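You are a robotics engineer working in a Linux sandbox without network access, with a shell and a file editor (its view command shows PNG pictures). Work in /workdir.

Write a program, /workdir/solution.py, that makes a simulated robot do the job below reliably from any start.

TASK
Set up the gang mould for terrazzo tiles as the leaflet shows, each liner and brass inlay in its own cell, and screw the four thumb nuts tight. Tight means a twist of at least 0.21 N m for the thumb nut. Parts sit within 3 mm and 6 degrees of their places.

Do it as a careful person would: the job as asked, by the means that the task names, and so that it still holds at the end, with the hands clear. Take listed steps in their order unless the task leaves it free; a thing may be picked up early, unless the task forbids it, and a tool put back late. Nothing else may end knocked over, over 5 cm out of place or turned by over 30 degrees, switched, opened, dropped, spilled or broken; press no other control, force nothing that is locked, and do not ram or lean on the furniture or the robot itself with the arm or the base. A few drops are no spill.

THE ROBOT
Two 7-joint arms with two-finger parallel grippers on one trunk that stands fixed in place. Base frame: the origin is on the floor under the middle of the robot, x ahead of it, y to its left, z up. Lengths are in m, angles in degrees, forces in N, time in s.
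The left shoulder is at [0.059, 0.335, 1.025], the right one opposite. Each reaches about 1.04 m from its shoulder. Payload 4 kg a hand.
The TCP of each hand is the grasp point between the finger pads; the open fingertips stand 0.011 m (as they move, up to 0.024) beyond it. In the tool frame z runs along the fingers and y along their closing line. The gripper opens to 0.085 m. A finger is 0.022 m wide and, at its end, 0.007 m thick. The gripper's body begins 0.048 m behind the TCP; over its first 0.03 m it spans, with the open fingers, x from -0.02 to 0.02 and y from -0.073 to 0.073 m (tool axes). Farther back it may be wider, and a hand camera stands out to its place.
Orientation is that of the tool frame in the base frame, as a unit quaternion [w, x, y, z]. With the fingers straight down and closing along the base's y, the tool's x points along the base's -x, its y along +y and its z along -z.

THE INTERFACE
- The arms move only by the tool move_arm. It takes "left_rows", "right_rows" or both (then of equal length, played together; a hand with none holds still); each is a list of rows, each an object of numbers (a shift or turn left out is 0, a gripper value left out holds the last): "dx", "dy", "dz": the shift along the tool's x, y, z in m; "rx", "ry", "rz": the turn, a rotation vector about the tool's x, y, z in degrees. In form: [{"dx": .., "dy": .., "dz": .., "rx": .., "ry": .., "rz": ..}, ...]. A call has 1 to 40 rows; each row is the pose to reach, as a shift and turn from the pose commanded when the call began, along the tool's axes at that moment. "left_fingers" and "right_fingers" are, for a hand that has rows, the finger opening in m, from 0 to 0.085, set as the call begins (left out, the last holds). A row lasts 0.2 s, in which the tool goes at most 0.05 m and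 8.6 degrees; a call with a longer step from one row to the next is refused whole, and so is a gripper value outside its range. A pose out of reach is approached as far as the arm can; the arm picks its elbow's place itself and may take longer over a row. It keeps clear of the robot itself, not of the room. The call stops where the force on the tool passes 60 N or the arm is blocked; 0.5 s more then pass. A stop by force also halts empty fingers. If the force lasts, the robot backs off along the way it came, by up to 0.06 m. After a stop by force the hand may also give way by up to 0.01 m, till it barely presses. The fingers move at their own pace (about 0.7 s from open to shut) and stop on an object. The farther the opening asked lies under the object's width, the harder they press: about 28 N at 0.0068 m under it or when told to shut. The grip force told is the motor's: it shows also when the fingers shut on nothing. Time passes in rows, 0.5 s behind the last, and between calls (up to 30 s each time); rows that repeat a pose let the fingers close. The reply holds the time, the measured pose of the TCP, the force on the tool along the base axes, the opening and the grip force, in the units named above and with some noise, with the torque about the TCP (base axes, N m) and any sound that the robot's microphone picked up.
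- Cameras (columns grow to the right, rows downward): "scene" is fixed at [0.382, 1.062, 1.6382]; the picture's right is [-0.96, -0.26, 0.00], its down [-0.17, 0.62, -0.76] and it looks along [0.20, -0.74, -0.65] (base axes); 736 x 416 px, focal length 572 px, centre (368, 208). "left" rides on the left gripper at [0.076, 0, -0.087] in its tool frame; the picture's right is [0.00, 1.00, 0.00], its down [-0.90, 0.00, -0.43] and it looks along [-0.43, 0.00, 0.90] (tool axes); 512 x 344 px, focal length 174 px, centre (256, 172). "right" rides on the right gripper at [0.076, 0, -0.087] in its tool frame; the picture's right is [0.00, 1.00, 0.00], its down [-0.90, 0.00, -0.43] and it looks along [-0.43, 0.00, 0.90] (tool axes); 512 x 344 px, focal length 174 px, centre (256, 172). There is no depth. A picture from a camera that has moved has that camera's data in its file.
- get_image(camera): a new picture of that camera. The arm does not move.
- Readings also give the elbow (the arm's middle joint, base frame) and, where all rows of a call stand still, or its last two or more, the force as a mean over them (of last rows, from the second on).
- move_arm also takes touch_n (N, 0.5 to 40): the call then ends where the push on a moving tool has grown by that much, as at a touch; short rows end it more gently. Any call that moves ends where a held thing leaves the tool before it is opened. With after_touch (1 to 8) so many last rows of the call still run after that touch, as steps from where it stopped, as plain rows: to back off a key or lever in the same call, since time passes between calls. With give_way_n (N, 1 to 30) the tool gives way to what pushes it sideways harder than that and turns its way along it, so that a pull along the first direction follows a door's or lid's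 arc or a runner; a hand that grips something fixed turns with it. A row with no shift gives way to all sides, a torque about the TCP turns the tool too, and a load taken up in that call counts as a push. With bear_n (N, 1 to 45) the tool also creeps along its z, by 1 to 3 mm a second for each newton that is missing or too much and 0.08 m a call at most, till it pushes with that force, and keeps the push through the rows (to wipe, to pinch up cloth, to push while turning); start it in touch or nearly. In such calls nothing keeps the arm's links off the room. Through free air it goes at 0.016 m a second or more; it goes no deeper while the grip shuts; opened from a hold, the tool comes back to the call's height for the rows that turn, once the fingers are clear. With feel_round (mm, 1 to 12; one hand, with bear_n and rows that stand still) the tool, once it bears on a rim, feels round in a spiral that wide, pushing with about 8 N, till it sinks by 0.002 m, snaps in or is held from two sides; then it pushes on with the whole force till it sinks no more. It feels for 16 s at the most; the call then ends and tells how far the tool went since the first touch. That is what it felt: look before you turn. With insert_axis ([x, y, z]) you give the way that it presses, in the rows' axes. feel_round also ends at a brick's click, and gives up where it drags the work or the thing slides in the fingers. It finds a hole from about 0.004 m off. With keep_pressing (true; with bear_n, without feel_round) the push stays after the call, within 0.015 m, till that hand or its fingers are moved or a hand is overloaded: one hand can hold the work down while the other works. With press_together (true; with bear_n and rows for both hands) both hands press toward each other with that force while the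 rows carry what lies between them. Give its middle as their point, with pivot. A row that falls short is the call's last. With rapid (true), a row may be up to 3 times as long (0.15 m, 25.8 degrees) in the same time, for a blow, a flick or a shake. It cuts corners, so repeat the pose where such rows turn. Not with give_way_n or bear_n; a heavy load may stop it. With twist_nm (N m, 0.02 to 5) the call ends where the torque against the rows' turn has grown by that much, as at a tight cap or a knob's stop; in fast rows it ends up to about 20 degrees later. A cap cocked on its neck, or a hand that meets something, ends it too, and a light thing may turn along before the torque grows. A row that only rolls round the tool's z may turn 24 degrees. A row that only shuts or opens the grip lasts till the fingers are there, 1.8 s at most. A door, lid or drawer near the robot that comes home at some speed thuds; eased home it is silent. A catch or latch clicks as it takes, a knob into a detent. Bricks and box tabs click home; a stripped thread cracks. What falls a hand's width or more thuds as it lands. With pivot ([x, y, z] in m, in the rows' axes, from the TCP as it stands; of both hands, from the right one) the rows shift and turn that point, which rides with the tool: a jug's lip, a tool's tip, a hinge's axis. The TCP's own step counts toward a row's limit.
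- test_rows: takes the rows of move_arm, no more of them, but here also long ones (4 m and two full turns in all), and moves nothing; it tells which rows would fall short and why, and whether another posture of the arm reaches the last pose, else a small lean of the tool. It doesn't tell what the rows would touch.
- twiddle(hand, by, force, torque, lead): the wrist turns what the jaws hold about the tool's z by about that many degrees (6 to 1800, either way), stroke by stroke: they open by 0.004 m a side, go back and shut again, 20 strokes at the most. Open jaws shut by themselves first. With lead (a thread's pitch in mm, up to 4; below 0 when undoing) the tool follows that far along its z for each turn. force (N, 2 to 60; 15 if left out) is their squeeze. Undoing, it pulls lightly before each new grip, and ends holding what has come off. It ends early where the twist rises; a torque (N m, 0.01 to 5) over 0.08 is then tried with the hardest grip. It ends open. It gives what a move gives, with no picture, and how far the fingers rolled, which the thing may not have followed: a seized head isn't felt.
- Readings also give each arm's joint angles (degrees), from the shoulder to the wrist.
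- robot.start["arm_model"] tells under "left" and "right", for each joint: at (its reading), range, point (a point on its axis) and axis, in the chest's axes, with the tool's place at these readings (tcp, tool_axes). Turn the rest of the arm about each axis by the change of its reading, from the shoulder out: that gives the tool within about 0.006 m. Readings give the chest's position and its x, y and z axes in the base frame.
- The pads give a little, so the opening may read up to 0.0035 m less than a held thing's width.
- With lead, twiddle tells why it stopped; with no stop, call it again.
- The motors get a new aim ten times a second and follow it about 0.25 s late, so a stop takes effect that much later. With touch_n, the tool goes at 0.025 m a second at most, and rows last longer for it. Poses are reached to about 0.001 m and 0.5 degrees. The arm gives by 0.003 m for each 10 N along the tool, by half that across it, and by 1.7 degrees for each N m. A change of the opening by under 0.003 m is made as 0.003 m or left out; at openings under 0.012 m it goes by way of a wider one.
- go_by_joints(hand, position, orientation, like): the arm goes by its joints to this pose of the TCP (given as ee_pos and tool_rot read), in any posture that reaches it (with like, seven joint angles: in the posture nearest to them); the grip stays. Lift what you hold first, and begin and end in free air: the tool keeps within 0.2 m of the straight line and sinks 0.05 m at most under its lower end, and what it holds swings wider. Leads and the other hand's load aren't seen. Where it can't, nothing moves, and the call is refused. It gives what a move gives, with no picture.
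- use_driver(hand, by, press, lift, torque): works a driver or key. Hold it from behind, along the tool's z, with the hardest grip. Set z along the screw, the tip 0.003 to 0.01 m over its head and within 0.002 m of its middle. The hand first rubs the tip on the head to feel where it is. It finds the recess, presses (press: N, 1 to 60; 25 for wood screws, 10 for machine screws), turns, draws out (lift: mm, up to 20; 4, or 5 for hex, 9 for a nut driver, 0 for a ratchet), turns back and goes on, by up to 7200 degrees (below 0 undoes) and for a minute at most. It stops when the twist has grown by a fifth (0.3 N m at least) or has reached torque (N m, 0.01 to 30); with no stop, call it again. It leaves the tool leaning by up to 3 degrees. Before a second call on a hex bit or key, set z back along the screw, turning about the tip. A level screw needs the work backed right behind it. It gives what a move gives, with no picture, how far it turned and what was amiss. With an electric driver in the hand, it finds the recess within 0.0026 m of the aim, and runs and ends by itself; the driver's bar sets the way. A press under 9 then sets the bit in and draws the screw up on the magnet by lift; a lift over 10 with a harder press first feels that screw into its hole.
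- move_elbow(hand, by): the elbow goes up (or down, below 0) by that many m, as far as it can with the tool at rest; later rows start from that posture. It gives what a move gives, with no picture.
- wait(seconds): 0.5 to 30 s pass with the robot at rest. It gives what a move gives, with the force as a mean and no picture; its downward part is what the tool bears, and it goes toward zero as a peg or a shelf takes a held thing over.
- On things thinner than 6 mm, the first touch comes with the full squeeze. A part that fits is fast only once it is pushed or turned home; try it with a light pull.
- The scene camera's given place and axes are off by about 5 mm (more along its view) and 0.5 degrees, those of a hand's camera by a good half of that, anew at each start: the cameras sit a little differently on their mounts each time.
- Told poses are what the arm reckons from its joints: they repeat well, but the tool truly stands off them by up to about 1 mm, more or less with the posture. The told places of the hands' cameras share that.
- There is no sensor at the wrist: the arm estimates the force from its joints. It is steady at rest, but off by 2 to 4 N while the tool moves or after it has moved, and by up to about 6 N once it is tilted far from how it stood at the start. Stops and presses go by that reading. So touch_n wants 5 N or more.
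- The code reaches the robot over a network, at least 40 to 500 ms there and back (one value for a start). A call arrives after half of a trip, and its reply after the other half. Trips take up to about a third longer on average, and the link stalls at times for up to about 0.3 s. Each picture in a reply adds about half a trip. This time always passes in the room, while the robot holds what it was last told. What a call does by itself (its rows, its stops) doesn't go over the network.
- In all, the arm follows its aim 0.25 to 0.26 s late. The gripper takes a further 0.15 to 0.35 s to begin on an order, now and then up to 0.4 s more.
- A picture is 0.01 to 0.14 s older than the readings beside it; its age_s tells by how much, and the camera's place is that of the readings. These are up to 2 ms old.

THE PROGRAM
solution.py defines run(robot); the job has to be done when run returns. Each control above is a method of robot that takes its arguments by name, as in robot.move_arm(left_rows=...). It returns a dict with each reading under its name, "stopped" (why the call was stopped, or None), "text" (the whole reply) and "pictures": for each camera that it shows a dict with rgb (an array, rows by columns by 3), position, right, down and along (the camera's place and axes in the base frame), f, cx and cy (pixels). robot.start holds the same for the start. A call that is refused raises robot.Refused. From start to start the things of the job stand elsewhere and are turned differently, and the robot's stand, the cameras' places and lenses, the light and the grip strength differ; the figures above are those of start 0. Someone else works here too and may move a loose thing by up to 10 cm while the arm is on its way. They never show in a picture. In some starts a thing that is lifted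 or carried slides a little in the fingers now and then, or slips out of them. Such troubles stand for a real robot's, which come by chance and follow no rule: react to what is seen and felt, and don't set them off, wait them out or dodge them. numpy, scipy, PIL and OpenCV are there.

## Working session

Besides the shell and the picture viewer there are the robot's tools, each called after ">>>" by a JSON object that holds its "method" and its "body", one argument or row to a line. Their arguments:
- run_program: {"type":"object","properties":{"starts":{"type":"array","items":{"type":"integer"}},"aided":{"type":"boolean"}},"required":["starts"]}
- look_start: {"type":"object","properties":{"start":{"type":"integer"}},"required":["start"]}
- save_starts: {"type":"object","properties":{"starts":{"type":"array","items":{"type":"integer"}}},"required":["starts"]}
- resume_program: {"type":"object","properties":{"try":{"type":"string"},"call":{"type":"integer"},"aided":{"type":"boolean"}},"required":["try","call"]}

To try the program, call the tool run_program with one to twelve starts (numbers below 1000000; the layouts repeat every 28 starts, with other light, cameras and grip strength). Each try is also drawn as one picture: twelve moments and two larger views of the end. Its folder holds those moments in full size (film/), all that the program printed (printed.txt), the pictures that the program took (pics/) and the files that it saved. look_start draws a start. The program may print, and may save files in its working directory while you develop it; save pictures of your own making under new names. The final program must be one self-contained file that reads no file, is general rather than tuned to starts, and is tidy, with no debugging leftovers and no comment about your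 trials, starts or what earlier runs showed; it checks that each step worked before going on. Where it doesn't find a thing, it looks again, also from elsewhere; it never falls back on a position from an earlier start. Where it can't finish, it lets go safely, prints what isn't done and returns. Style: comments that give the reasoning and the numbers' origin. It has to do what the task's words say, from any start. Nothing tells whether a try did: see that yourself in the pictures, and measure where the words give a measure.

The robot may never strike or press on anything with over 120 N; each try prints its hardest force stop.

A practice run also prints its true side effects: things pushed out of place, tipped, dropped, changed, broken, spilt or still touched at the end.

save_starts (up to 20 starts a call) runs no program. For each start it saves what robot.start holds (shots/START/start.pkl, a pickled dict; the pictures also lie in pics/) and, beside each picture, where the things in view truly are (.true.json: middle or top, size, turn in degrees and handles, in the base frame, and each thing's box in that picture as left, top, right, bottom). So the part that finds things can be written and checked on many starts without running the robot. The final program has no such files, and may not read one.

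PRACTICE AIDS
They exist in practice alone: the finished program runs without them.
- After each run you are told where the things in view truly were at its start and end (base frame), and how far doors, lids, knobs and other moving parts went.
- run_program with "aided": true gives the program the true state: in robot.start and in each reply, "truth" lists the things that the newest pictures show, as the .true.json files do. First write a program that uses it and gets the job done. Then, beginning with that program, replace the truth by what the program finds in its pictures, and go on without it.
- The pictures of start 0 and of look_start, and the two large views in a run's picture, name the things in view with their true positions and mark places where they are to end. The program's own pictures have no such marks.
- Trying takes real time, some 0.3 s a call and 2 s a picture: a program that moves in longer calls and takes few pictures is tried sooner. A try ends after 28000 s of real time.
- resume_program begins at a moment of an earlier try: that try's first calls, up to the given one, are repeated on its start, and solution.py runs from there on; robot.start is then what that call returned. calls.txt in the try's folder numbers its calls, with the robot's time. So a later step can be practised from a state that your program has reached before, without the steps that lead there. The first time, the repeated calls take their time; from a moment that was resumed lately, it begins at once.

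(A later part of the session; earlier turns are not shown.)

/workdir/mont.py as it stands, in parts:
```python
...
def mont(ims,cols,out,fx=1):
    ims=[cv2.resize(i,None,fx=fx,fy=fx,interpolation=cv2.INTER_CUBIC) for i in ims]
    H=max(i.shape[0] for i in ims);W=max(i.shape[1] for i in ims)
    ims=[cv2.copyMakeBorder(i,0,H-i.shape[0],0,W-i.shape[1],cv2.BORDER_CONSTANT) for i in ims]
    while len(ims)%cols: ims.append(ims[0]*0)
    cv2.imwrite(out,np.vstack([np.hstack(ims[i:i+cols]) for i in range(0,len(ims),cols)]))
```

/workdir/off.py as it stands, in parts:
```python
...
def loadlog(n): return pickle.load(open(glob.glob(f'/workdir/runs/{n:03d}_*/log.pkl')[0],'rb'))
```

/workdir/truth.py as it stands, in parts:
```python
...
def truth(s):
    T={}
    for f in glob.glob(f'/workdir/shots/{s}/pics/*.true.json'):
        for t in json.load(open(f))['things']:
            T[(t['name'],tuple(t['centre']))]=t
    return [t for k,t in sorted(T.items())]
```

```bash
cd /workdir; cat src/30_vision.py src/40_arms.py; cat dev/rec.py mk.sh
```

```text
# ---------------------------------------------------------------------------
# Pictures, and fitting a model's edges to them
# ---------------------------------------------------------------------------

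class View:
    """One picture of a hand camera, with what is needed to measure in it."""

    def __init__(self, picture, mount, tool, opening):
        self.rgb = picture["rgb"].astype(np.float32)
        self.focal = picture["f"]
        self.centre = np.array([picture["cx"], picture["cy"]]) - 0.5  # pixel middles
        axes = np.column_stack([picture["right"], picture["down"], picture["along"]])
        self.told = shift(*picture["position"])
        self.told[:3, :3] = Rotation.from_matrix(axes).as_matrix()
        self.camera = self.told @ mount
        self.tool, self.opening = tool, opening
        smooth = cv2.GaussianBlur(self.rgb, (0, 0), 0.6)
        self.slopes = [cv2.Sobel(smooth, cv2.CV_32F, i, 1 - i, scale=1 / 8) for i in (1, 0)]

    @property
    def eye(self):
        return self.camera[:3, 3]

    def project(self, points):
        local = apply(inv(self.camera), points)
        return self.focal * local[..., :2] / np.maximum(local[..., 2:], 1e-4) + self.centre

    def on_level(self, pixels, z):
        """Where the sight lines through these pixels meet the height z."""
        flat_rays = (np.asarray(pixels, float) - self.centre) / self.focal
        rays = np.concatenate([flat_rays, np.ones_like(flat_rays[..., :1])], -1)
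        rays = rays @ self.camera[:3, :3].T
        return self.eye + rays * ((z - self.eye[2]) / np.minimum(rays[..., 2:], -1e-3))

    def inside(self, pixels, margin=2):
        size = np.array(self.rgb.shape[1::-1])
        return ((pixels >= margin) & (pixels <= size - 1 - margin)).all(-1)

    def hidden(self, points, things):
        """Which points lie behind the hand or behind one of the (shape, pose) things."""
        hidden = np.zeros(len(points), bool)
        # The hand's model is coarse, so it is grown; a thing's is shrunk, so that
        # it does not hide its own edges.
        blockers = [(hand_solids(self.opening), self.tool, 1.0 * MM)]
        blockers += [(shape.solids, pose, -0.25 * MM) for shape, pose in things]
        for solids, pose, grow in blockers:
            eye, local = apply(inv(pose), self.eye), apply(inv(pose), points)
            rays = unit(local - eye)
            for solid in solids:
                way = solid.middle - eye
                near = ~hidden & (way @ way - (rays @ way) ** 2 < (solid.radius + 2 * MM) ** 2)
                if near.any():
                    hidden[near] = solid.hides(eye, local[near], grow)
        return hidden

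    def edges_of(self, shape, pose, others=()):
        """The samples of a shape's edges that this picture should show."""
        samples = shape.samples
        sight = unit(apply(inv(pose), self.eye) - samples[:, :3])
        a, b = (samples[:, 6:9] * sight).sum(1), (samples[:, 9:12] * sight).sum(1)
        samples = samples[np.where(samples[:, 13] > 0, a * b < 0, np.maximum(a, b) > 0.03)]
        points = apply(pose, samples[:, :3])
        seen = self.inside(self.project(points), 3)
        seen[seen] = ~self.hidden(points[seen], [(shape, pose), *others])
        return samples[seen]

    def lay(self, samples, pose):
        """Pixel, normal and length in pixels of edge samples."""
        pixels = self.project(apply(pose, samples[:, :3]))
        ahead = self.project(apply(pose, samples[:, :3] + samples[:, 3:6] * samples[:, 12:13]))
        along = ahead - pixels
        return pixels, unit(along)[:, ::-1] * (1, -1), np.linalg.norm(along, axis=1)

    def contrast(self, pixels, normals):
        """The change of colour per pixel across an edge, less that along it."""
        shape = pixels.shape[:-1]
        where = pixels.reshape(shape[0], -1, 2).astype(np.float32)
        dx, dy = (cv2.remap(s, where, None, cv2.INTER_CUBIC).reshape(*shape, 3)
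                  for s in self.slopes)
        nx, ny = normals[..., :1], normals[..., 1:]
        across = np.linalg.norm(dx * nx + dy * ny, axis=-1)
        along = np.linalg.norm(dx * ny - dy * nx, axis=-1)
        return across, along


class Matches:
    """The edges that a picture shows near a model's edges, up to three for each sample."""

    STEP = 0.5      # pixels between the points of a profile
    FAINT = 3.0     # grey levels per pixel: about what grain and wood figure give
    CLEAR = 10.0    # an edge of this contrast counts half

    def __init__(self, view, samples, pose, reach):
        self.view, self.samples = view, samples
        self.pixels, self.normals, length = view.lay(samples, pose)
        self.length = np.minimum(length, 3.0)
        offsets = np.arange(-reach - self.STEP, reach + 1.5 * self.STEP, self.STEP)
        normals = self.normals[:, None]
        across, along = view.contrast(self.pixels[:, None] + normals * offsets[:, None], normals)
        before, here, after = across[:, :-2], across[:, 1:-1], across[:, 2:]
        peak = (here > before) & (here >= after) & (here > self.FAINT)
        peak &= here > 1.5 * along[:, 1:-1]
        where = offsets[1:-1] + self.STEP * 0.5 * (before - after) / np.minimum(
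            before - 2 * here + after, -1e-6)
        strength = np.where(peak, here / (here + self.CLEAR), 0.0)
        best = np.argsort(-strength, axis=1)[:, :3]
        self.strength = np.take_along_axis(strength, best, 1)
        self.offset = np.take_along_axis(np.where(peak, where, 0.0), best, 1)

    def errors(self, pose, scale):
        """Points, their misses in pixels, and weights that fade out beyond the scale."""
        points = apply(pose, self.samples[:, :3])
        moved = ((self.view.project(points) - self.pixels) * self.normals).sum(1)
        miss = moved[:, None] - self.offset
        weight = self.strength * np.exp(-0.5 * (miss / scale) ** 2)
        rows, best = np.arange(len(miss)), weight.argmax(1)
        return points, miss[rows, best], weight[rows, best] * self.length

    def gradient(self, points):
        """How each miss changes as its point moves in the room."""
        local = apply(inv(self.view.camera), points)
        depth = local[:, 2:]
        outward = (self.normals * local[:, :2]).sum(1, keepdims=True) / depth
        return (np.c_[self.normals, -outward] * self.view.focal / depth) @ self.view.camera[:3, :3].T


def lever(points, gradient, frame):
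    """Change of the misses with a small step of the points in the given frame."""
    local, pull = apply(inv(frame), points), gradient @ frame[:3, :3]
    return np.c_[pull, np.cross(local, pull)]


def spread(x, y, z, rx, ry, rz):
    """Standard deviations of a pose along and about its own axes, from mm and degrees."""
    return np.array([x * MM, y * MM, z * MM, rx * DEG, ry * DEG, rz * DEG])


# Neighbouring samples of an edge err together, so a pixel of edge tells far less
# than its own scatter suggests; this weighs the picture against what is known.
PIXEL_NOISE = 1.0


class Fit:
    """A pose with the share of the model's visible edge length that the pictures confirm."""

    def __init__(self, pose, support=0.0, length=0.0):
        self.pose, self.support, self.length = pose, support, length


def fit_shape(shape, start, views, loose, others=(), reaches=(6, 3, 2), expected=None):
    """Fit a pose to the pictures, within the deviations `loose` of the expected one."""
    expected = start if expected is None else expected
    pose, matches = start, []
    for reach in reaches:
        seen = [(view, view.edges_of(shape, pose, others)) for view in views]
        matches = [Matches(view, samples, pose, reach) for view, samples in seen if len(samples)]
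        for scale in np.array([0.6, 0.45, 0.3, 0.3]) * reach:
            normal = np.diag(loose ** -2.0)
            pull = -to_step(inv(expected) @ pose) / loose ** 2
            for match in matches:
                points, miss, weight = match.errors(pose, scale)
                rate = lever(points, match.gradient(points), pose)
                weight = weight / max(PIXEL_NOISE, scale) ** 2
                normal = normal + rate.T @ (rate * weight[:, None])
                pull = pull - rate.T @ (miss * weight)
            pose = pose @ from_step(np.linalg.solve(normal, pull))
    length = sum(match.length.sum() for match in matches)
    support = sum(match.errors(pose, 0.7)[2].sum() for match in matches)
    return Fit(pose, support / max(length, 1.0), length)


def fit_mount(shape, pose, views, loose, mount, others=(), reaches=(8, 5, 3, 2, 2)):
    """Fit a thing's pose together with the camera's true place on its mount."""
    prior = np.r_[loose, spread(3, 3, 3, 0.4, 0.4, 0.4)] ** -2.0  # the mount's stated error
    expected = pose
    for reach in reaches:
        seen = [(view, view.edges_of(shape, pose, others)) for view in views]
        matches = [Matches(view, samples, pose, reach) for view, samples in seen if len(samples)]
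        for scale in np.array([0.6, 0.45, 0.3, 0.3]) * reach:
            normal = np.diag(prior)
            pull = -prior * np.r_[to_step(inv(expected) @ pose), to_step(mount)]
            for match in matches:
                points, miss, weight = match.errors(pose, scale)
                gradient = match.gradient(points)
                rate = np.c_[lever(points, gradient, pose),
                             -lever(points, gradient, match.view.camera)]
                weight = weight / max(PIXEL_NOISE, scale) ** 2
                normal = normal + rate.T @ (rate * weight[:, None])
                pull = pull - rate.T @ (miss * weight)
            step = np.linalg.solve(normal, pull)
            pose, mount = pose @ from_step(step[:6]), mount @ from_step(step[6:])
            for view in views:
                view.camera = view.told @ mount
    return pose, mount


# ---------------------------------------------------------------------------
# The arms
# ---------------------------------------------------------------------------

HANDS = ("left", "right")
SIGN = {"left": 1, "right": -1}
DOWN = turn(Y, 180)                      # fingers down, camera toward the robot
CAMERA = shift(0.076, 0.0, -0.087) @ turn(Y, -25.45) @ turn(Z, 90)   # in the tool frame
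WRIST = 0.3095       # from the TCP back to the wrist's middle (arm model)
REACH = 0.731        # shoulder to wrist; upper arm and forearm in line give 0.736


def shoulder(hand):
    return np.array([0.06, 0.33 * SIGN[hand], 1.025])


def stretch(hand, tool):
    """Distance from the shoulder to the wrist for this tool pose."""
    return np.linalg.norm(tool[:3, 3] - WRIST * tool[:3, 2] - shoulder(hand))


def lean_and_twist(hand, tool):
    """A tool's orientation as a lean from the vertical and a twist about it, in degrees.

    The last joint ends near a twist of zero, so twists are counted from there:
    up to 360 for the left hand and down to -360 for the right one.
    """
    axis = np.cross(-Z, tool[:3, 2])
    lean = unit(axis) * np.arctan2(np.linalg.norm(axis), -tool[2, 2]) / DEG
    twist = yaw_of(turn(lean, -1) @ tool @ DOWN)
    return lean, SIGN[hand] * ((SIGN[hand] * twist + 30) % 360 - 30)


def tool_pose(position, lean, twist):
    return shift(*position) @ turn(lean, 1) @ turn(Z, twist) @ DOWN


def within_reach(hand, tool):
    """The tool pose, drawn level toward the shoulder as far as its reach demands."""
    way = tool[:3, 3] - WRIST * tool[:3, 2] - shoulder(hand)
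    level = np.linalg.norm(way[:2])
    excess = level - np.sqrt(max(REACH ** 2 - way[2] ** 2, 0.01))
    return shift(*(-way[:2] / level * excess)) @ tool if excess > 0 else tool


class Arm:
    """One arm with its gripper and camera."""

    def __init__(self, robot, hand, readings):
        self.robot, self.hand, self.readings = robot, hand, readings
        self.mount = np.eye(4)   # the camera's true pose, seen from its told one
        self.aim = self.pose     # the commanded pose, from which rows are counted

    @property
    def pose(self):
        w, x, y, z = self.readings[self.hand + "_tool_rot"]
        pose = shift(*self.readings[self.hand + "_ee_pos"])
        pose[:3, :3] = Rotation.from_quat([x, y, z, w]).as_matrix()
        return pose

    @property
    def opening(self):
        return self.readings[self.hand + "_gripper_width"]

    @property
    def force(self):
        mean = self.readings.get(self.hand + "_mean force")
        return np.array(mean or self.readings[self.hand + "_force"])

    def note(self, reply):
        for hand in HANDS:
            self.readings.pop(hand + "_mean force", None)
        self.readings.update(reply)
        return reply

    def rows(self, poses):
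        steps = [to_step(inv(self.aim) @ pose) * (1, 1, 1, 1 / DEG, 1 / DEG, 1 / DEG)
                 for pose in poses]
        return [dict(zip(("dx", "dy", "dz", "rx", "ry", "rz"), map(float, s))) for s in steps]

    def play(self, poses, fingers=None, free=True, **options):
        """Go through the poses, one a row; returns why the arm stopped early, if it did."""
        if fingers is not None:
            options[self.hand + "_fingers"] = float(np.clip(fingers, 0.0, 0.085))
        while poses:
            # A row's rotation vector must stay well under half a turn.
            count = next((i for i, pose in enumerate(poses[:40])
                          if apart(self.aim, pose)[1] > 170), min(len(poses), 40))
            batch, poses = poses[:count], poses[count:]
            options[self.hand + "_rows"] = self.rows(batch)
            reply = self.note(self.robot.move_arm(**options))
            self.aim = batch[-1]
            if reply["stopped"]:
                self.aim = self.pose
                return reply["stopped"]
        if free:
            # The joints stick by some tenths of a degree, so one reading is a poor
            # guide to the commanded pose; a share of it keeps the two from drifting apart.
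            miss = to_step(inv(self.aim) @ self.pose)
            self.aim = self.aim @ from_step(miss * (0.3 if np.abs(miss[:3]).max() < 2 * MM else 1))
        return None

    def path(self, start, goal, pace=0.04, swing=8.0):
        """Poses from start to goal, at most `pace` m and `swing` degrees apart."""
        ends = [(pose[:3, 3], *lean_and_twist(self.hand, pose)) for pose in (start, goal)]
        way, leaning, twisting = (b - a for a, b in zip(*ends))
        angle = np.hypot(np.linalg.norm(leaning), twisting)
        count = int(np.ceil(max(np.linalg.norm(way) / pace, angle / swing, 1e-3)))
        while True:
            poses = [within_reach(self.hand, tool_pose(*(a + (b - a) * (i + 1) / count
                                                         for a, b in zip(*ends))))
                     for i in range(count)]
            steps = np.array([apart(a, b) for a, b in zip([start] + poses, poses)])
            if (steps.max(0) < (0.049, 8.5)).all() or count > 200:
                return poses
            count += 1

    def move(self, *goals, pace=0.04, **options):
        poses = []
        for start, goal in zip((self.aim,) + goals, goals):
            poses += self.path(poses[-1] if poses else start, goal, pace)
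        return self.play(poses + poses[-1:], **options)

    def look(self):
        picture = self.robot.get_image(camera=self.hand)["pictures"][self.hand]
        view = View(picture, self.mount, None, self.opening)
        view.tool = view.told @ inv(CAMERA)   # finer than the rounded quaternion
        return view


import pickle, time
LOG=[]
_look=Arm.look
def look(self,tag=''):
    pic=self.robot.get_image(camera=self.hand)
    picture=pic["pictures"][self.hand]
    view = View(picture, self.mount, None, self.opening)
    view.tool = view.told @ inv(CAMERA)
    LOG.append(dict(tag=tag,cam=self.hand,pic=picture,mount=self.mount.copy(),opening=self.opening,truth=pic.get('truth'),t=self.readings['time_s']))
    return view
Arm.look=look
def savelog(): pickle.dump(LOG,open('log.pkl','wb'))
def state(a,tag=''):
    e=to_step(a.pose@inv(a.aim)); print(tag,a.hand[0],np.round(a.pose[:3,3]*1000,1),'e',np.round((a.pose[:3,3]-a.aim[:3,3])*1000,1),np.round(e[3:]/DEG,2),'F',np.round(a.force,1),'Tq',a.readings[a.hand+'_ft_torque'],'w',round(a.opening*1000,1),a.readings[a.hand+'_gripper_force'],'t',a.readings['time_s'],a.readings['stopped'] or '',[v for k,v in a.readings.items() if 'sound' in k or 'hear' in k] or '')
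def aimed(hand,point,twist,lean,dist,toward=None):
    """camera looks at the point from dist; wrist leans toward the shoulder"""
    d=unit(np.r_[(np.array(point)-shoulder(hand))[:2],0]) if toward is None else toward
    T=tool_pose((0,0,0),np.cross(d,Z)*lean,twist)
    C=T@CAMERA
    return shift(*(np.array(point)-C[:3,3]-unit(C[:3,2]-0.12*C[:3,1])*dist))@T
cd /workdir; cat src/*.py dev/rec.py "$@" > solution.py; python3 -c "import ast;ast.parse(open('solution.py').read())"
```

```bash
cd /workdir; cat off.py t5.py truth.py geo.py mont.py
```

```text
import pickle,glob,sys
def lib(files=None):
    g={}
    for f in sorted(glob.glob('/workdir/src/*.py')):
        exec(compile(open(f).read(),f,'exec'),g)
    return g
globals().update(lib())
from mont import mont
def toolpose(st,h):
    q=st[h+'_tool_rot']; T=shift(*st[h+'_ee_pos']); T[:3,:3]=Rotation.from_quat([q[1],q[2],q[3],q[0]]).as_matrix(); return T
def oldview(l,mount=np.eye(4)):
    h=l['cam']; return View(l['pic'],mount,toolpose(l['state'],h),l['state'][h+'_gripper_width'])
def draw(view,things,fx=3,others=(),crop=None,hand=False,pad=15):
    im=cv2.resize(view.rgb[...,::-1].astype(np.uint8),None,fx=fx,fy=fx,interpolation=cv2.INTER_CUBIC)
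    allp=[]
    for i,(sh,po) in enumerate(things):
        s=view.edges_of(sh,po,[t for j,t in enumerate(things) if j!=i]+list(others))
        if not len(s): continue
        px=view.project(apply(po,s[:,:3])); allp.append(px)
        for u in (px+.5)*fx-.5: cv2.circle(im,(int(round(u[0]*16)),int(round(u[1]*16))),8 if fx<4 else 14,(255,0,255),-1,cv2.LINE_AA,4)
    if hand:
        for so in hand_solids(view.opening):
            px=view.project(apply(view.tool,so.corners)); hull=cv2.convexHull(np.clip((px+.5)*fx-.5,-5e3,5e3).astype(np.int32))
            cv2.polylines(im,[hull],True,(0,255,0),1)
    if crop and allp:
        a=np.vstack(allp); lo=np.maximum(a.min(0)-pad,0)*fx; hi=(a.max(0)+pad)*fx
        im=im[int(lo[1]):int(hi[1]),int(lo[0]):int(hi[0])]
    return im
def pp(T): 
    return f"[{T[0,3]*1000:.2f} {T[1,3]*1000:.2f} {T[2,3]*1000:.2f}] yaw {yaw_of(T):.2f} tilt {tilt_of(T):.2f}"
def ps(T):
    s=to_step(T); return str(np.round(np.r_[s[:3]*1000,s[3:]/DEG],2))
def dimfit(make,d0,poses,viewsets,loose,others=(),mountfree=False,mount=np.eye(4),iters=(4,3,2,2,2),sig=2.0):
    """make(dims)->Shape with constant sample count is not guaranteed, so use per-iteration numeric derivative via nearest sample index"""
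    from scipy.optimize import least_squares
    names=list(d0); d=np.array([d0[k] for k in names],float); dinit=d.copy(); poses=list(poses); exp=list(poses)
    for reach in iters:
        sh=make(dict(zip(names,d))); D=[]
        for k in range(len(d)):
            for e in (1e-3,-1e-3):
                dd=d.copy(); dd[k]+=e; s2=make(dict(zip(names,dd)))
                if len(s2.samples)==len(sh.samples): break
            D.append((s2.samples[:,:3]-sh.samples[:,:3])/e)
        D=np.stack(D,-1)
        sh.samples=np.c_[sh.samples,np.arange(len(sh.samples))]
        n=len(d)+6*len(poses)+6; A=np.zeros((n,n)); b=np.zeros(n); tot=0;L=0;sq=0
        for i,(po,views) in enumerate(zip(poses,viewsets)):
            sl=slice(len(d)+6*i,len(d)+6*i+6); A[sl,sl]+=np.diag(loose**-2.); b[sl]-=to_step(inv(exp[i])@po)/loose**2
            for v in views:
                s=v.edges_of(sh,po,others)
                if not len(s): continue
                m=Matches(v,s,po,reach); pts,miss,w=m.errors(po,reach*0.35); g=m.gradient(pts)
                J=np.zeros((len(s),n)); J[:,:len(d)]=np.einsum('ni,nik->nk',g@po[:3,:3],D[s[:,14].astype(int)])
                J[:,sl]=lever(pts,g,po)
                if mountfree: J[:,-6:]=-lever(pts,g,v.camera)
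                A+=J.T@(J*w[:,None]); b-=J.T@(miss*w); tot+=w.sum(); L+=m.length.sum(); sq+=(w*miss**2).sum()
        pm=spread(3,3,3,.4,.4,.4)**-2.; A[-6:,-6:]+=np.diag(pm)
        if mountfree: b[-6:]-=pm*to_step(mount)
        A[:len(d),:len(d)]+=np.eye(len(d))/sig**2; b[:len(d)]-=(d-dinit)/sig**2
        x=np.linalg.solve(A,b); d+=x[:len(d)]
        for i in range(len(poses)): poses[i]=poses[i]@from_step(x[len(d)+6*i:len(d)+6*i+6])
        if mountfree:
            mount=mount@from_step(x[-6:])
            for vs in viewsets:
                for v in vs: v.camera=v.told@mount
    sd=np.sqrt(np.diag(np.linalg.inv(A)))[:len(d)]
    print(' '.join(f'{k}={v:.2f}({s:.2f})' for k,v,s in zip(names,d,sd)),'| support %.2f rms %.2f'%(tot/L,np.sqrt(sq/tot)))
    return dict(zip(names,d)),poses,mount
def logview(l,mount=None):
    v=View(l['pic'],l['mount'] if mount is None else mount,None,l['opening']); v.tool=v.told@inv(CAMERA); return v
def loadlog(n): return pickle.load(open(glob.glob(f'/workdir/runs/{n:03d}_*/log.pkl')[0],'rb'))
from off import *
L=loadlog(7); M=pickle.load(open('m0.pkl','rb'))
M['right']=from_step(np.array([-1.0e-3,2.3e-3,2.2e-3,.07*DEG,0,0]))
V=[logview(l,M[l['cam']]) for l in L]
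L4=loadlog(4); V4=[oldview(l,M[l['cam']]) for l in L4]
V5=[oldview(l,M['left']) for l in loadlog(5)[1:10]]
def run(name,make,d,poses,views,others=(),sig=1.0,loose=spread(4,4,3,1,1,4),per=spread(.7,.7,.7,.1,.1,.2)):
    sh=make(d); P=[];VS=[]
    for po in poses:
        f=fit_shape(sh,po,views,loose,others,reaches=(6,4,3,2)); print(name,pp(f.pose),round(f.support,2))
        for v in views:
            if len(v.edges_of(sh,f.pose,others))>60: P.append(f.pose); VS.append([v])
    d,P,_=dimfit(make,d,P,VS,per,others,iters=(3,3,2,2,2,2,1.5,1.5),sig=sig)
    return [draw(vs[0],[(make(d),p)],fx=4,crop=True,others=others,pad=6) for p,vs in zip(P,VS)]
def base(d):
    s=Shape().block(rectangle(d['L'],d['W']),d['z0'],10)
    for x in (-1,1):
        for y in (-1,1): s.block(polygon(d['ds']/2,16,x*d['sx'],y*d['sy']),10,d['hs'],True)
    for x in (-3,-1,1,3): s.block(polygon(d['dp']/2,16,x*d['px'],d['py']),10,d['hp'],True)
    return s
def side(d):
    l,w=d['L']/2,d['W']/2; o=[(-l,-w),(l,-w),(l,w)]
    for k in (2,1,0,-1,-2):
        x=k*d['p']; a=d['sw']/2; o+=[(x+a,w),(x+a,w-d['sd']),(x-a,w-d['sd']),(x-a,w)]
    o=np.array(o+[(-l,w)]); s=Shape().rim(o,28).rim(o,d['z0'],-Z).walls(o,d['z0'],28).solid(rectangle(d['L'],d['W']),0,28)
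    for x in (-1,1): s.hole(d['h'],x*d['hx'],d['hy'],28)
    return s
def strap(d):
    s=Shape().block(rectangle(d['L'],d['W']),d['z0'],8)
    for x in (-1,1): s.hole(d['h'],x*d['hx'],d['hy'],8)
    return s
def liner(kind):
    def f(d):
        s=Shape().block(rectangle(d['W'],d['L']),d['z0'],9).hole(d['h'],0,d['hy'],9)
        if kind=='g':
            for i in range(6): s.block(rectangle(d['rl'],d['rw'],0,d['r0']+i*d['rp']),9,d['top'])
        else:
            o={'r':polygon(d['b']/2,24,0,d['by']),'b':rectangle(d['b'],d['b'],0,d['by']),'y':polygon(d['b']/2/np.cos(30*DEG),6,0,d['by'],30)}[kind]
            s.block(o,9,d['top'],kind=='r')
        return s
    return f
def inlay(kind):
    def f(d):
        o=lambda b:{'r':polygon(b/2,24),'b':rectangle(b,b),'y':polygon(b/2/np.cos(30*DEG),6,0,0,30)}[kind]
        return Shape().block(o(d['o']),d['z0'],19,kind=='r').rim(o(d['i']),19,inward=True)
    return f
def div(d):
    s=Shape().block(rectangle(d['L'],d['T']),0,d['h']).block(rectangle(d['tl'],d['T']),d['h'],41); return s
def nut(d):
    return Shape().block(polygon(d['o']/2,24),d['z0'],14,True).hole(d['h'],0,0,14)
if __name__=='__main__':
    run('base',base,dict(L=279,W=149,z0=0,ds=7.2,sx=87.2,sy=50.2,hs=53.5,dp=8,px=29.1,py=24.3,hp=35.5),[flat(.753,.025,.742,-89)],V[17:22]+V[25:30]+V5)
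    A=run('side',side,dict(L=256,W=30,z0=0,p=58.1,sw=8.8,sd=6,h=8.6,hx=87.2,hy=0),[flat(.689,.262,.757,2),flat(.688,.319,.757,2)],V[0:5]+V4[16:18])
    A+=run('strap',strap,dict(L=256,W=30,z0=0,h=8.6,hx=87.2,hy=0),[flat(.686,.377,.757,2),flat(.684,.434,.757,2)],V[5:8]+V4[16:18])
    d=dict(W=48,L=68,z0=0,h=9,hy=24.3,b=28,by=-5,top=15)
    B=run('yel',liner('y'),d,[flat(.59,.084,.749,-90)],V[8:13]+V4[14:15])[:4]
    B+=run('blue',liner('b'),dict(d,b=26),[flat(.574,.166,.749,-86)],V[8:13]+V4[14:15])[:4]
    B+=run('red',liner('r'),dict(d,b=29),[shift(.531,-.081,.755)@turn(Y,-13)@turn(Z,14)@shift(z=-.0075)],V[13:17]+V4[15:16])[:4]
    B+=run('green',liner('g'),dict(W=48,L=68,z0=0,h=9,hy=24.3,rl=44,rw=4,r0=-28,rp=8,top=12),[flat(.61,-.07,.749,-14)],V[13:17]+V4[15:16])[:4]
    B+=run('round',inlay('r'),dict(o=33,i=30,z0=0),[flat(.765,-.284,.749,0)],V[35:40]+V4[19:20])[:4]
    B+=run('hex',inlay('y'),dict(o=32,i=29,z0=0),[flat(.814,-.287,.749,-91)],V[35:40]+V4[19:20])[:4]
    B+=run('sq',inlay('b'),dict(o=30,i=27,z0=0),[shift(.536,-.179,.755)@turn(Y,-22)@turn(Z,-13)@shift(z=-.0095)],V[40:43])[:4]
    B+=run('div',div,dict(L=79,T=8,h=27,tl=34),[flat(x,-.195,.749,-90) for x in (.585,.635,.685)],V[30:35]+V4[18:19],sig=2)[:5]
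    B+=run('nut',nut,dict(o=30,h=8,z0=0),[flat(.76,-.475,.74,0)],V[43:48],sig=2)[:3]
    B=[cv2.resize(b,None,fx=300/max(b.shape[:2]),fy=300/max(b.shape[:2]),interpolation=cv2.INTER_AREA) for b in B]
    mont(B,6,'v/a.png')
import json,glob
def truth(s):
    T={}
    for f in glob.glob(f'/workdir/shots/{s}/pics/*.true.json'):
        for t in json.load(open(f))['things']:
            T[(t['name'],tuple(t['centre']))]=t
    return [t for k,t in sorted(T.items())]
import numpy as np,cv2,pickle
def proj(p,P):
    q=np.asarray(P)-p['position']; z=q@p['along']
    return np.stack([p['f']*(q@p['right'])/z+p['cx']-.5,p['f']*(q@p['down'])/z+p['cy']-.5],-1)
def ortho(p,c,yaw,z,w,h,res=0.0002,grid=0.01):
    a=np.radians(yaw); ex=np.array([np.cos(a),np.sin(a),0]); ey=np.array([-np.sin(a),np.cos(a),0])
    X,Y=np.meshgrid(np.arange(-w/2,w/2,res),-np.arange(-h/2,h/2,res))
    P=np.array([c[0],c[1],z])+X[...,None]*ex+Y[...,None]*ey
    uv=proj(p,P).astype(np.float32)
    im=cv2.remap(np.ascontiguousarray(p['rgb'][...,::-1]),uv[...,0],uv[...,1],cv2.INTER_CUBIC)
    if grid:
        for x in np.arange(-int(w/2/grid),int(w/2/grid)+1):
            for y in np.arange(-int(h/2/grid),int(h/2/grid)+1):
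                cv2.circle(im,(int(round((x*grid+w/2)/res)),int(round((h/2-y*grid)/res))),2 if (x and y) else 3,(255,0,255) if (x and y) else (0,255,255),-1)
    return im
import pickle,cv2,numpy as np,sys
def mont(ims,cols,out,fx=1):
    ims=[cv2.resize(i,None,fx=fx,fy=fx,interpolation=cv2.INTER_CUBIC) for i in ims]
    H=max(i.shape[0] for i in ims);W=max(i.shape[1] for i in ims)
    ims=[cv2.copyMakeBorder(i,0,H-i.shape[0],0,W-i.shape[1],cv2.BORDER_CONSTANT) for i in ims]
    while len(ims)%cols: ims.append(ims[0]*0)
    cv2.imwrite(out,np.vstack([np.hstack(ims[i:i+cols]) for i in range(0,len(ims),cols)]))
```

View /workdir/start0/pics/000_scene.png

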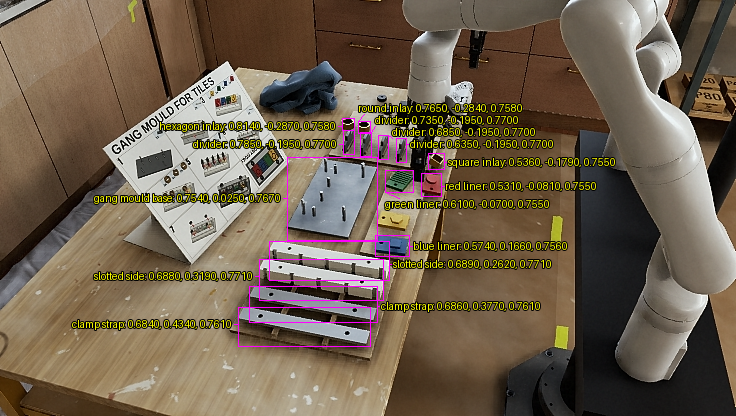

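```bash
cd /workdir; ls v | head -80; ls runs/007_start0 runs/007_start0/film | head -40; python3 -c "
import pickle,json
s=pickle.load(open('shots/0/start.pkl','rb'))
print(s.keys()); print(json.dumps(s['arm_model']));print(s['text'][:3000])
"; cat dev/e4.py
```

```text
a.png
g0.png
g1.png
g2.png
g3.png
runs/007_start0:
calls.txt
film
film.png
log.pkl
pics
printed.txt
solution.py

runs/007_start0/film:
00_0s.png
01_17s.png
02_39s.png
03_58s.png
04_77s.png
05_97s.png
06_110s.png
07_134s.png
08_160s.png
09_193s.png
10_230s.png
11_270s.png
dict_keys(['stopped', 'text', 'time_s', 'left_ee_pos', 'left_tool_rot', 'left_force', 'left_ft_torque', 'left_gripper_width', 'left_gripper_force', 'left_joint angles', 'left_elbow', 'right_ee_pos', 'right_tool_rot', 'right_force', 'right_ft_torque', 'right_gripper_width', 'right_gripper_force', 'right_joint angles', 'right_elbow', 'chest position', 'chest axes', 'pictures', 'arm_model'])
{"left": {"at": [-5.87, 32.4, -42.36, 81.09, 21.95, 74.92, 142.15], "range": [[-175.0, 175.0], [-126.0, 126.0], [-175.0, 175.0], [2.0, 145.0], [-175.0, 175.0], [-117.0, 117.0], [-175.0, 175.0]], "point": [[0.06, 0.33, -0.1284], [0.0595, 0.3353, 0.0], [0.1709, 0.3532, 0.1776], [0.2799, 0.3597, 0.3576], [0.436, 0.2315, 0.3056], [0.5168, 0.1688, 0.278], [0.5167, 0.1687, 0.1106]], "axis": [[0.0, 0.0, -1.0], [-0.1022, 0.9948, 0.0], [0.533, 0.0548, 0.8443], [0.4903, 0.7933, -0.361], [0.7638, -0.5906, -0.2604], [0.6117, 0.7911, -0.0001], [-0.0003, 0.0, -1.0]], "slides": [false, false, false, false, false, false, false], "tcp": [0.5166, 0.1687, -0.0315], "tool_axes": [[-1.0, -0.0025, 0.0003], [-0.0025, 1.0, 0.0], [-0.0003, 0.0, -1.0]]}, "right": {"at": [-37.63, 38.6, -81.14, 90.31, 38.23, 84.19, 134.34], "range": [[-175.0, 175.0], [-126.0, 126.0], [-175.0, 175.0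], [2.0, 145.0], [-175.0, 175.0], [-117.0, 117.0], [-175.0, 175.0]], "point": [[0.06, -0.33, -0.1284], [0.0567, -0.3343, 0.0], [0.1568, -0.4194, 0.1644], [0.2574, -0.4958, 0.3328], [0.3992, -0.3438, 0.3158], [0.4728, -0.2683, 0.3052], [0.4727, -0.268, 0.1377]], "axis": [[0.0, 0.0, 1.0], [0.6105, 0.792, 0.0], [-0.4941, 0.3809, -0.7815], [-0.5175, 0.5934, 0.6164], [-0.6959, -0.7111, 0.1003], [-0.7146, 0.6995, 0.0009], [-0.0001, -0.0013, 1.0]], "slides": [false, false, false, false, false, false, false], "tcp": [0.4727, -0.2678, -0.0043], "tool_axes": [[-1.0, 0.0009, -0.0001], [0.0009, 1.0, 0.0013], [0.0001, 0.0013, -1.0]]}}
time_s: 0.0
left_ee_pos: [0.5165, 0.1687, 0.9932]
left_tool_rot: [0.0, -0.001, 1.0, 0.0]
left_force: [0.0, 0.0, 0.0]
left_ft_torque: [0.0, 0.0, 0.0]
left_gripper_width: 0.0853
left_gripper_force: 0.1
left_joint angles: [-5.9, 32.4, -42.4, 81.1, 21.9, 74.9, 142.1]
left_elbow: [0.2798, 0.3601, 1.3821]
right_ee_pos: [0.4726, -0.2679, 1.0203]
right_tool_rot: [0.0, 0.001, 1.0, 0.001]
right_force: [0.0, 0.0, 0.0]
right_ft_torque: [0.0, 0.0, 0.0]
right_gripper_width: 0.0853
right_gripper_force: 0.0
right_joint angles: [-37.6, 38.6, -81.1, 90.3, 38.2, 84.2, 134.3]
right_elbow: [0.2568, -0.496, 1.3579]
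chest position: [0.0002, -0.0, 1.0249]
chest axes: [[1.0, -0.0002, 0.0], [0.0002, 1.0, 0.0], [0.0, 0.0, 1.0]]
def run(robot):
    R=dict(robot.start); l=Arm(robot,'left',R); r=Arm(robot,'right',R)
    def go(a,T,tag):
        T=T.copy(); T[2,3]=max(T[2,3],0.825)
        a.move(T); a.look(tag)
        print(tag,a.readings[a.hand+'_joint angles'],np.round(apart(a.pose,T),3))
    def ring(a,p,tag,d=0.16,views=((180,25),(110,15),(40,5),(260,10),(170,45))):
        for tw,le in views: go(a,aimed(a.hand,p,SIGN[a.hand]*tw,le,d),tag)
    r.move(tool_pose((0.45,-0.55,1.0),np.zeros(3),-170))
    l.move(tool_pose((0.6,0.3,0.9),np.zeros(3),170))
    ring(l,(0.66,0.29,0.78),'side'); ring(l,(0.68,0.41,0.76),'strap',views=((180,25),(100,15),(270,5)))
    ring(l,(0.58,0.125,0.76),'liner'); ring(l,(0.57,-0.07,0.76),'liner2',views=((180,25),(100,15),(240,25),(170,45)))
    ring(l,(0.74,0.04,0.76),'base',0.17,views=((170,55),(100,25),(30,20),(250,25)))
    go(l,tool_pose((0.60,0.06,0.83),np.zeros(3),0),'base')
    for w in (0.05,0.03,0.01):
        l.move(tool_pose((0.7,0.6,0.85),np.zeros(3),180),fingers=w); l.look('open')
    l.move(tool_pose((0.45,0.55,1.0),np.zeros(3),170),fingers=0.085)
    r.move(tool_pose((0.6,-0.3,0.9),np.zeros(3),-170))
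    ring(r,(0.74,0.0,0.76),'base',0.17,views=((170,30),(100,25),(30,20),(250,25),(170,50)))
    ring(r,(0.66,-0.195,0.77),'div')
    ring(r,(0.79,-0.285,0.76),'inlay',0.14,views=((180,30),(110,20),(40,15),(260,20),(170,50)))
    ring(r,(0.536,-0.179,0.76),'square',0.14,views=((180,25),(100,5),(20,0)))
    ring(r,(0.74,-0.43,0.76),'nut',0.14)
    # stiffness and friction: grip the near right stud with the pads across x
    p=(flat(.7535,.025,.74,-88.9)@np.array([.087,-.05,0.03,1]))[:3]
    T=tool_pose(p,np.array([20.,0,0]),-90+1.1); T=T@shift(z=-0.018)
    r.move(raised(T,0.06),fingers=0.04); r.move(T,pace=0.01); state(r)
    r.play([r.aim]*6,fingers=0.0,free=False); state(r); r.look('stud')
    for i in range(12):
        r.play([shift(x=-0.001)@r.aim]*3,free=False); state(r,i)
    r.look('stud')
    r.play([r.aim]*5,fingers=0.04,free=False); state(r)
    r.move(raised(r.aim,0.08)); r.look('base2')
    savelog()
```

```bash
cd /workdir; python3 -c "
from truth import truth
import collections
c=collections.Counter()
for s in range(28):
    for t in truth(s): c[t['name']]+=1
print(c)
for t in truth(0): print(t)
"; cat runs/007_start0/printed.txt | tail -30
```

```text
Counter({'divider': 140, 'clamp strap': 56, 'slotted side': 56, 'blue liner': 28, 'gang mould base': 28, 'green liner': 28, 'hexagon inlay': 28, 'red liner': 28, 'round inlay': 28, 'square inlay': 28})
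{'name': 'blue liner', 'centre': [0.574, 0.166, 0.756], 'size': [0.048, 0.068, 0.015], 'yaw': -86.0, 'tilt': 0, 'foot_top_z': [0.749, 0.764], 'box': [241, 146, 268, 181]}
{'name': 'clamp strap', 'centre': [0.684, 0.434, 0.761], 'size': [0.256, 0.03, 0.008], 'yaw': 2.0, 'tilt': 0, 'foot_top_z': [0.757, 0.765], 'box': [360, 156, 401, 244]}
{'name': 'clamp strap', 'centre': [0.686, 0.377, 0.761], 'size': [0.256, 0.03, 0.008], 'yaw': 2.0, 'tilt': 0, 'foot_top_z': [0.757, 0.765], 'box': [341, 157, 371, 221]}
{'name': 'divider', 'centre': [0.585, -0.195, 0.77], 'size': [0.079, 0.008, 0.041], 'yaw': -90.0, 'tilt': 0, 'foot_top_z': [0.749, 0.79], 'box': [44, 166, 99, 179]}
{'name': 'divider', 'centre': [0.635, -0.195, 0.77], 'size': [0.079, 0.008, 0.041], 'yaw': -90.0, 'tilt': 0, 'foot_top_z': [0.749, 0.79], 'box': [57, 187, 107, 201]}
{'name': 'divider', 'centre': [0.685, -0.195, 0.77], 'size': [0.079, 0.008, 0.041], 'yaw': -90.0, 'tilt': 0, 'foot_top_z': [0.749, 0.79], 'box': [69, 206, 115, 221]}
{'name': 'divider', 'centre': [0.735, -0.195, 0.77], 'size': [0.079, 0.008, 0.041], 'yaw': -90.0, 'tilt': 0, 'foot_top_z': [0.749, 0.79], 'box': [79, 223, 122, 239]}
{'name': 'divider', 'centre': [0.785, -0.195, 0.77], 'size': [0.079, 0.008, 0.041], 'yaw': -90.0, 'tilt': 0, 'foot_top_z': [0.749, 0.79], 'box': [88, 239, 129, 254]}
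{'name': 'gang mould base', 'centre': [0.754, 0.025, 0.767], 'size': [0.28, 0.15, 0.055], 'yaw': -89.0, 'tilt': 0, 'foot_top_z': [0.74, 0.795], 'box': [132, 203, 255, 261]}
{'name': 'green liner', 'centre': [0.61, -0.07, 0.755], 'size': [0.048, 0.068, 0.012], 'yaw': -14.0, 'tilt': 0, 'foot_top_z': [0.749, 0.761], 'box': [123, 165, 160, 193]}
{'name': 'hexagon inlay', 'centre': [0.814, -0.287, 0.758], 'size': [0.032, 0.037, 0.019], 'yaw': -91.0, 'tilt': 0, 'foot_top_z': [0.749, 0.768], 'box': [67, 243, 89, 259]}
{'name': 'red liner', 'centre': [0.531, -0.081, 0.755], 'size': [0.048, 0.068, 0.015], 'yaw': 14.0, 'tilt': 13, 'foot_top_z': [0.74, 0.769], 'box': [102, 126, 148, 160]}
{'name': 'round inlay', 'centre': [0.765, -0.284, 0.758], 'size': [0.033, 0.033, 0.019], 'yaw': -90.0, 'tilt': 0, 'foot_top_z': [0.749, 0.768], 'box': [59, 228, 82, 245]}
{'name': 'slotted side', 'centre': [0.688, 0.319, 0.771], 'size': [0.256, 0.03, 0.028], 'yaw': 2.0, 'tilt': 0, 'foot_top_z': [0.757, 0.785], 'box': [310, 158, 345, 260]}
{'name': 'slotted side', 'centre': [0.689, 0.262, 0.771], 'size': [0.256, 0.03, 0.028], 'yaw': 2.0, 'tilt': 0, 'foot_top_z': [0.757, 0.785], 'box': [288, 159, 314, 261]}
{'name': 'square inlay', 'centre': [0.536, -0.179, 0.755], 'size': [0.03, 0.03, 0.019], 'yaw': -13.0, 'tilt': 22, 'foot_top_z': [0.74, 0.771], 'box': [59, 135, 87, 155]}
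div [3.8, 46.9, -20.5, 80.4, 21.8, 46.2, -110.8] [0.  0.2]
div [43.5, 46.2, 43.4, 129.6, 34.2, -41.8, -49.9] [0.    0.171]
inlay [-15.1, 51.6, -33.0, 87.7, 62.9, 26.6, -53.5] [0.001 0.293]
inlay [-22.4, 63.8, -54.0, 69.0, 61.5, 52.9, 33.8] [0.001 0.35 ]
inlay [-16.1, 73.0, -64.2, 47.6, 65.9, 70.0, 112.9] [0.001 0.196]
inlay [-6.6, 56.7, -28.4, 66.9, 36.3, 43.8, -108.8] [0.    0.141]
inlay [33.9, 57.0, 48.5, 109.5, 40.4, -40.0, -57.8] [0.    0.232]
square [33.9, 28.9, 19.4, 129.4, 74.4, -8.8, -95.0] [0.001 0.342]
square [33.1, 37.7, 29.0, 103.2, 152.0, -41.2, -89.2] [0.001 0.08 ]
square [31.0, 44.2, 26.3, 88.0, 157.4, -53.4, -17.6] [0.   0.22]
nut [20.9, 53.2, 52.5, 93.3, 108.1, -41.2, -117.3] [0.001 0.127]
nut [10.4, 56.7, 46.0, 73.2, 129.7, -53.9, -67.2] [0.001 0.151]
nut [0.6, 66.0, 35.6, 40.9, 146.2, -74.9, -17.5] [0.    0.127]
nut [20.8, 80.3, 94.8, 61.5, 91.6, -91.3, -175.5] [1.2000e-02 4.3306e+01]
nut [36.1, 89.7, 95.9, 114.8, 49.9, -80.2, -89.1] [0.    0.423]
 r [705.3 -68.5 787.4] e [0.1 0.4 0.3] [ 0.09 -0.15  0.01] F [-1.1 -0.7  1.9] Tq [-0.16, -0.12, 0.02] w 40.4 0.1 t 242.2  
 r [704.9 -68.6 787.4] e [-0.3  0.3  0.3] [-0.09  0.02 -0.04] F [-2.7 -1.   1.8] Tq [-0.11, 0.05, 0.0] w 7.6 28.0 t 245.0  
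0 r [704.9 -68.6 787.4] e [0.7 0.3 0.3] [-0.09  0.02 -0.04] F [-1.3 -0.4  1.6] Tq [-0.12, 0.06, -0.02] w 7.6 28.2 t 247.1  
1 r [704.9 -68.6 787.4] e [1.7 0.3 0.3] [-0.09 -0.14 -0.07] F [2.4 0.7 1.6] Tq [-0.12, 0.07, 0.01] w 7.6 27.9 t 248.6  
2 r [704.9 -68.6 787.4] e [2.7 0.3 0.3] [ 0.07 -0.14 -0.07] F [6.  1.7 1.6] Tq [-0.13, 0.06, 0.01] w 7.6 28.5 t 250.1  
3 r [704.8 -68.6 787.4] e [3.6 0.3 0.3] [ 0.15 -0.22 -0.08] F [8.9 2.8 1.6] Tq [-0.15, 0.08, 0.0] w 7.6 28.1 t 251.6  
4 r [703.5 -68.4 787.3] e [3.3 0.5 0.2] [ 0.09 -0.26 -0.34] F [9.2 2.3 1.8] Tq [-0.14, 0.09, -0.01] w 7.6 27.1 t 253.1  
5 r [702.9 -68.5 787.5] e [3.7 0.4 0.4] [ 0.01 -0.21 -0.16] F [10.1  2.4  1.9] Tq [-0.09, 0.14, 0.0] w 7.6 28.0 t 254.8  
6 r [702.1 -68.6 787.7] e [3.9 0.3 0.6] [ 0.09 -0.26 -0.34] F [9.4 2.1 2.1] Tq [-0.1, 0.15, -0.11] w 7.6 27.4 t 256.3  
7 r [700.9 -68.4 787.5] e [3.7 0.5 0.4] [ 0.09 -0.26 -0.34] F [9.1 2.4 2.4] Tq [-0.19, 0.13, -0.15] w 7.6 27.7 t 257.8  
8 r [700.2 -68.4 787.5] e [4.  0.5 0.4] [ 0.09 -0.26 -0.34] F [10.7  2.5  2.1] Tq [-0.14, 0.16, -0.12] w 7.6 27.8 t 259.4  
9 r [699.1 -68.6 787.4] e [3.9 0.3 0.3] [ 0.17 -0.34 -0.35] F [10.4  2.6  2.1] Tq [-0.14, 0.12, -0.06] w 7.6 27.6 t 260.9  
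10 r [698.6 -68.6 787.4] e [4.4 0.3 0.3] [ 0.17 -0.34 -0.35] F [10.3  2.7  2.2] Tq [-0.16, 0.09, -0.13] w 7.6 28.2 t 262.5  
11 r [696.5 -68.5 787.5] e [3.3 0.4 0.4] [ 0.08 -0.27 -0.26] F [9.9 3.2 2. ] Tq [-0.16, 0.13, -0.07] w 7.6 28.0 t 264.1  
 r [696.5 -68.5 787.5] e [3.3 0.4 0.4] [ 0.09 -0.1  -0.31] F [-0.6  0.5  1.8] Tq [-0.18, -0.03, -0.03] w 40.4 0.1 t 267.7  
```

View /workdir/v/g0.png

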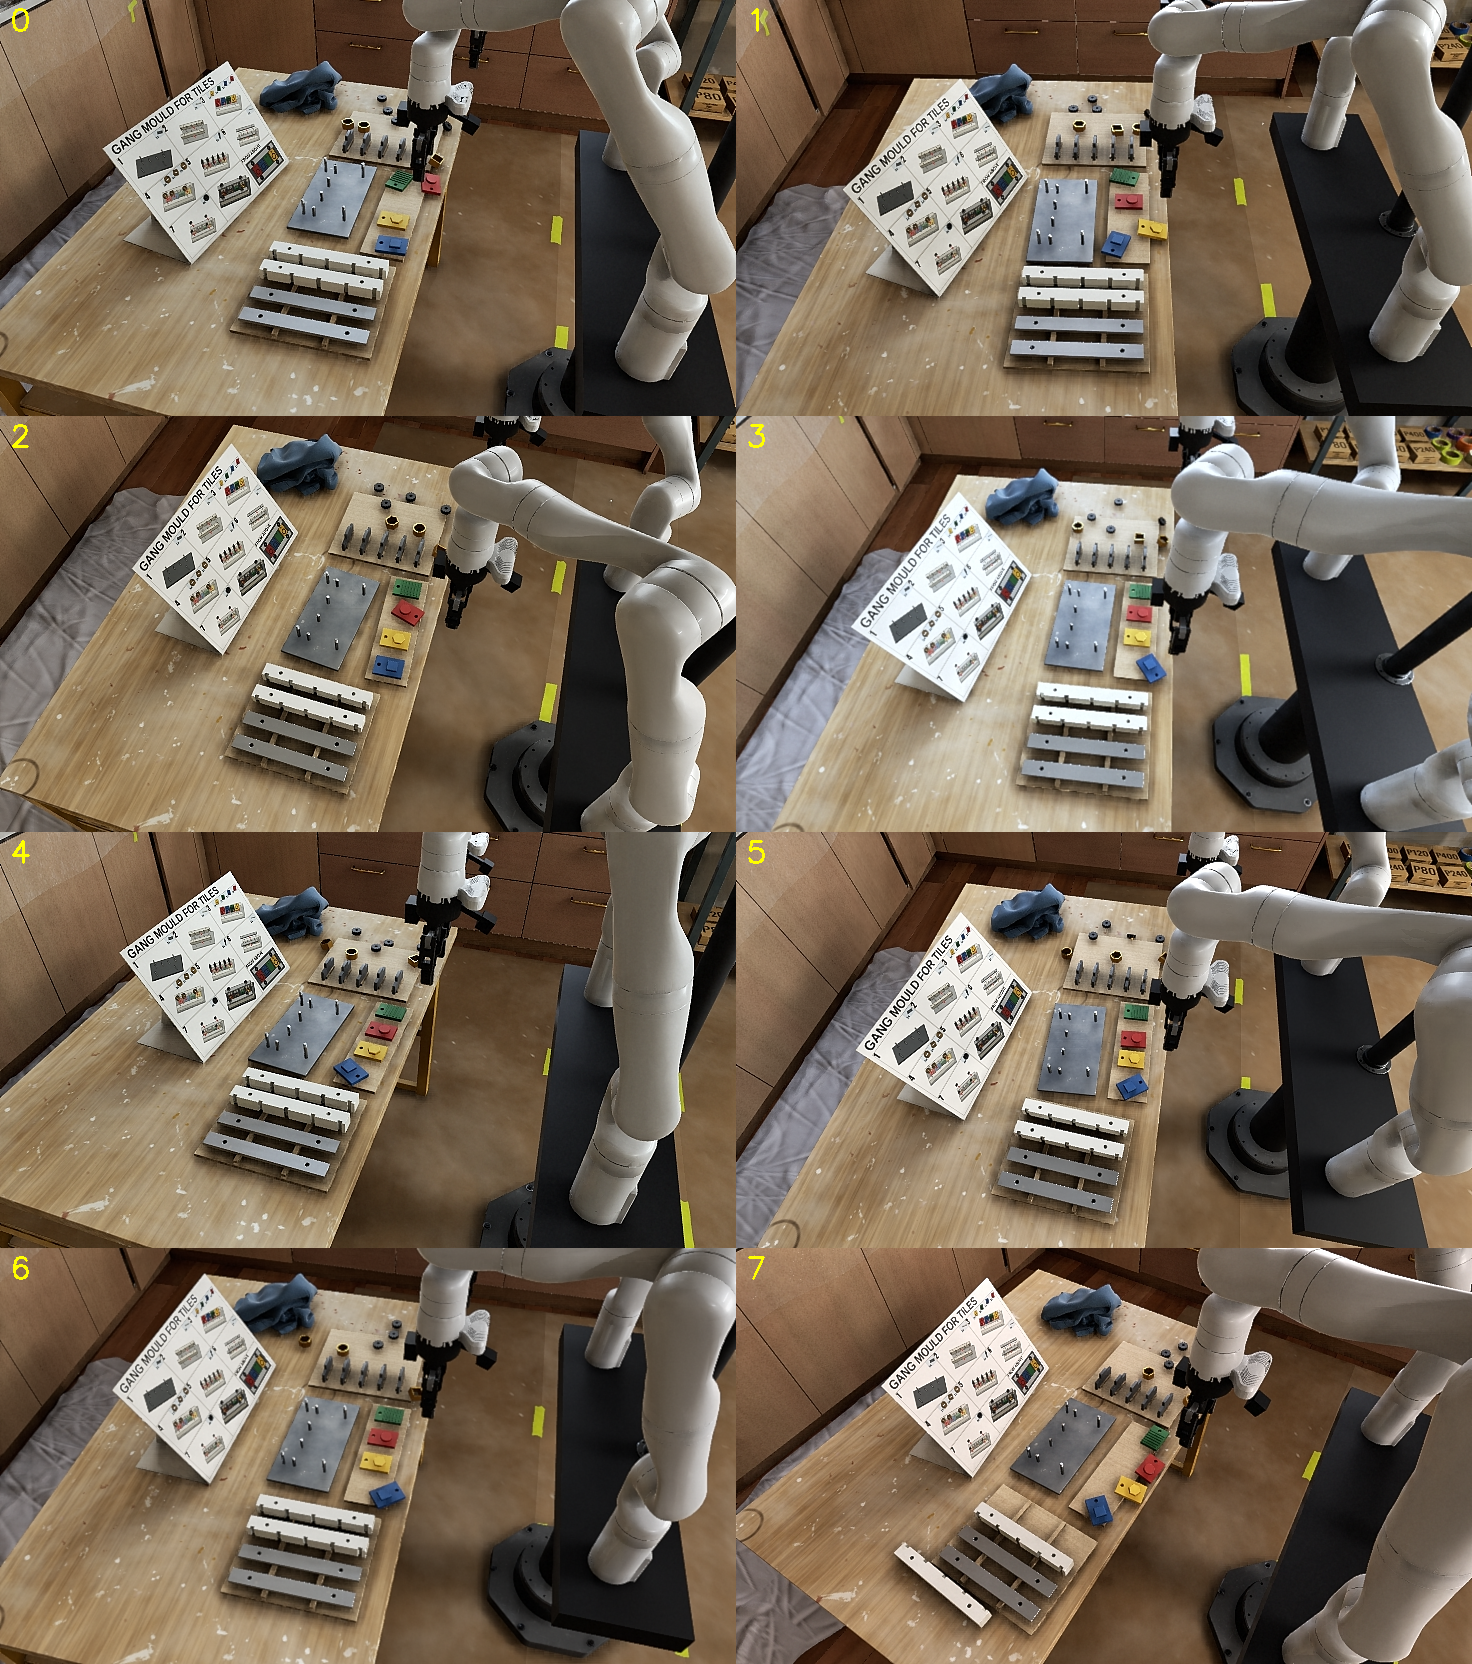

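```bash
cd /workdir; python3 -c "
from off import *
L=loadlog(7)
mont([L[i]['pic']['rgb'][...,::-1] for i in (8,9,10,17,18,19,20,21,25,27,30,32)],3,'v/a.png',fx=1.2)
"
```

```text
(no output)
```

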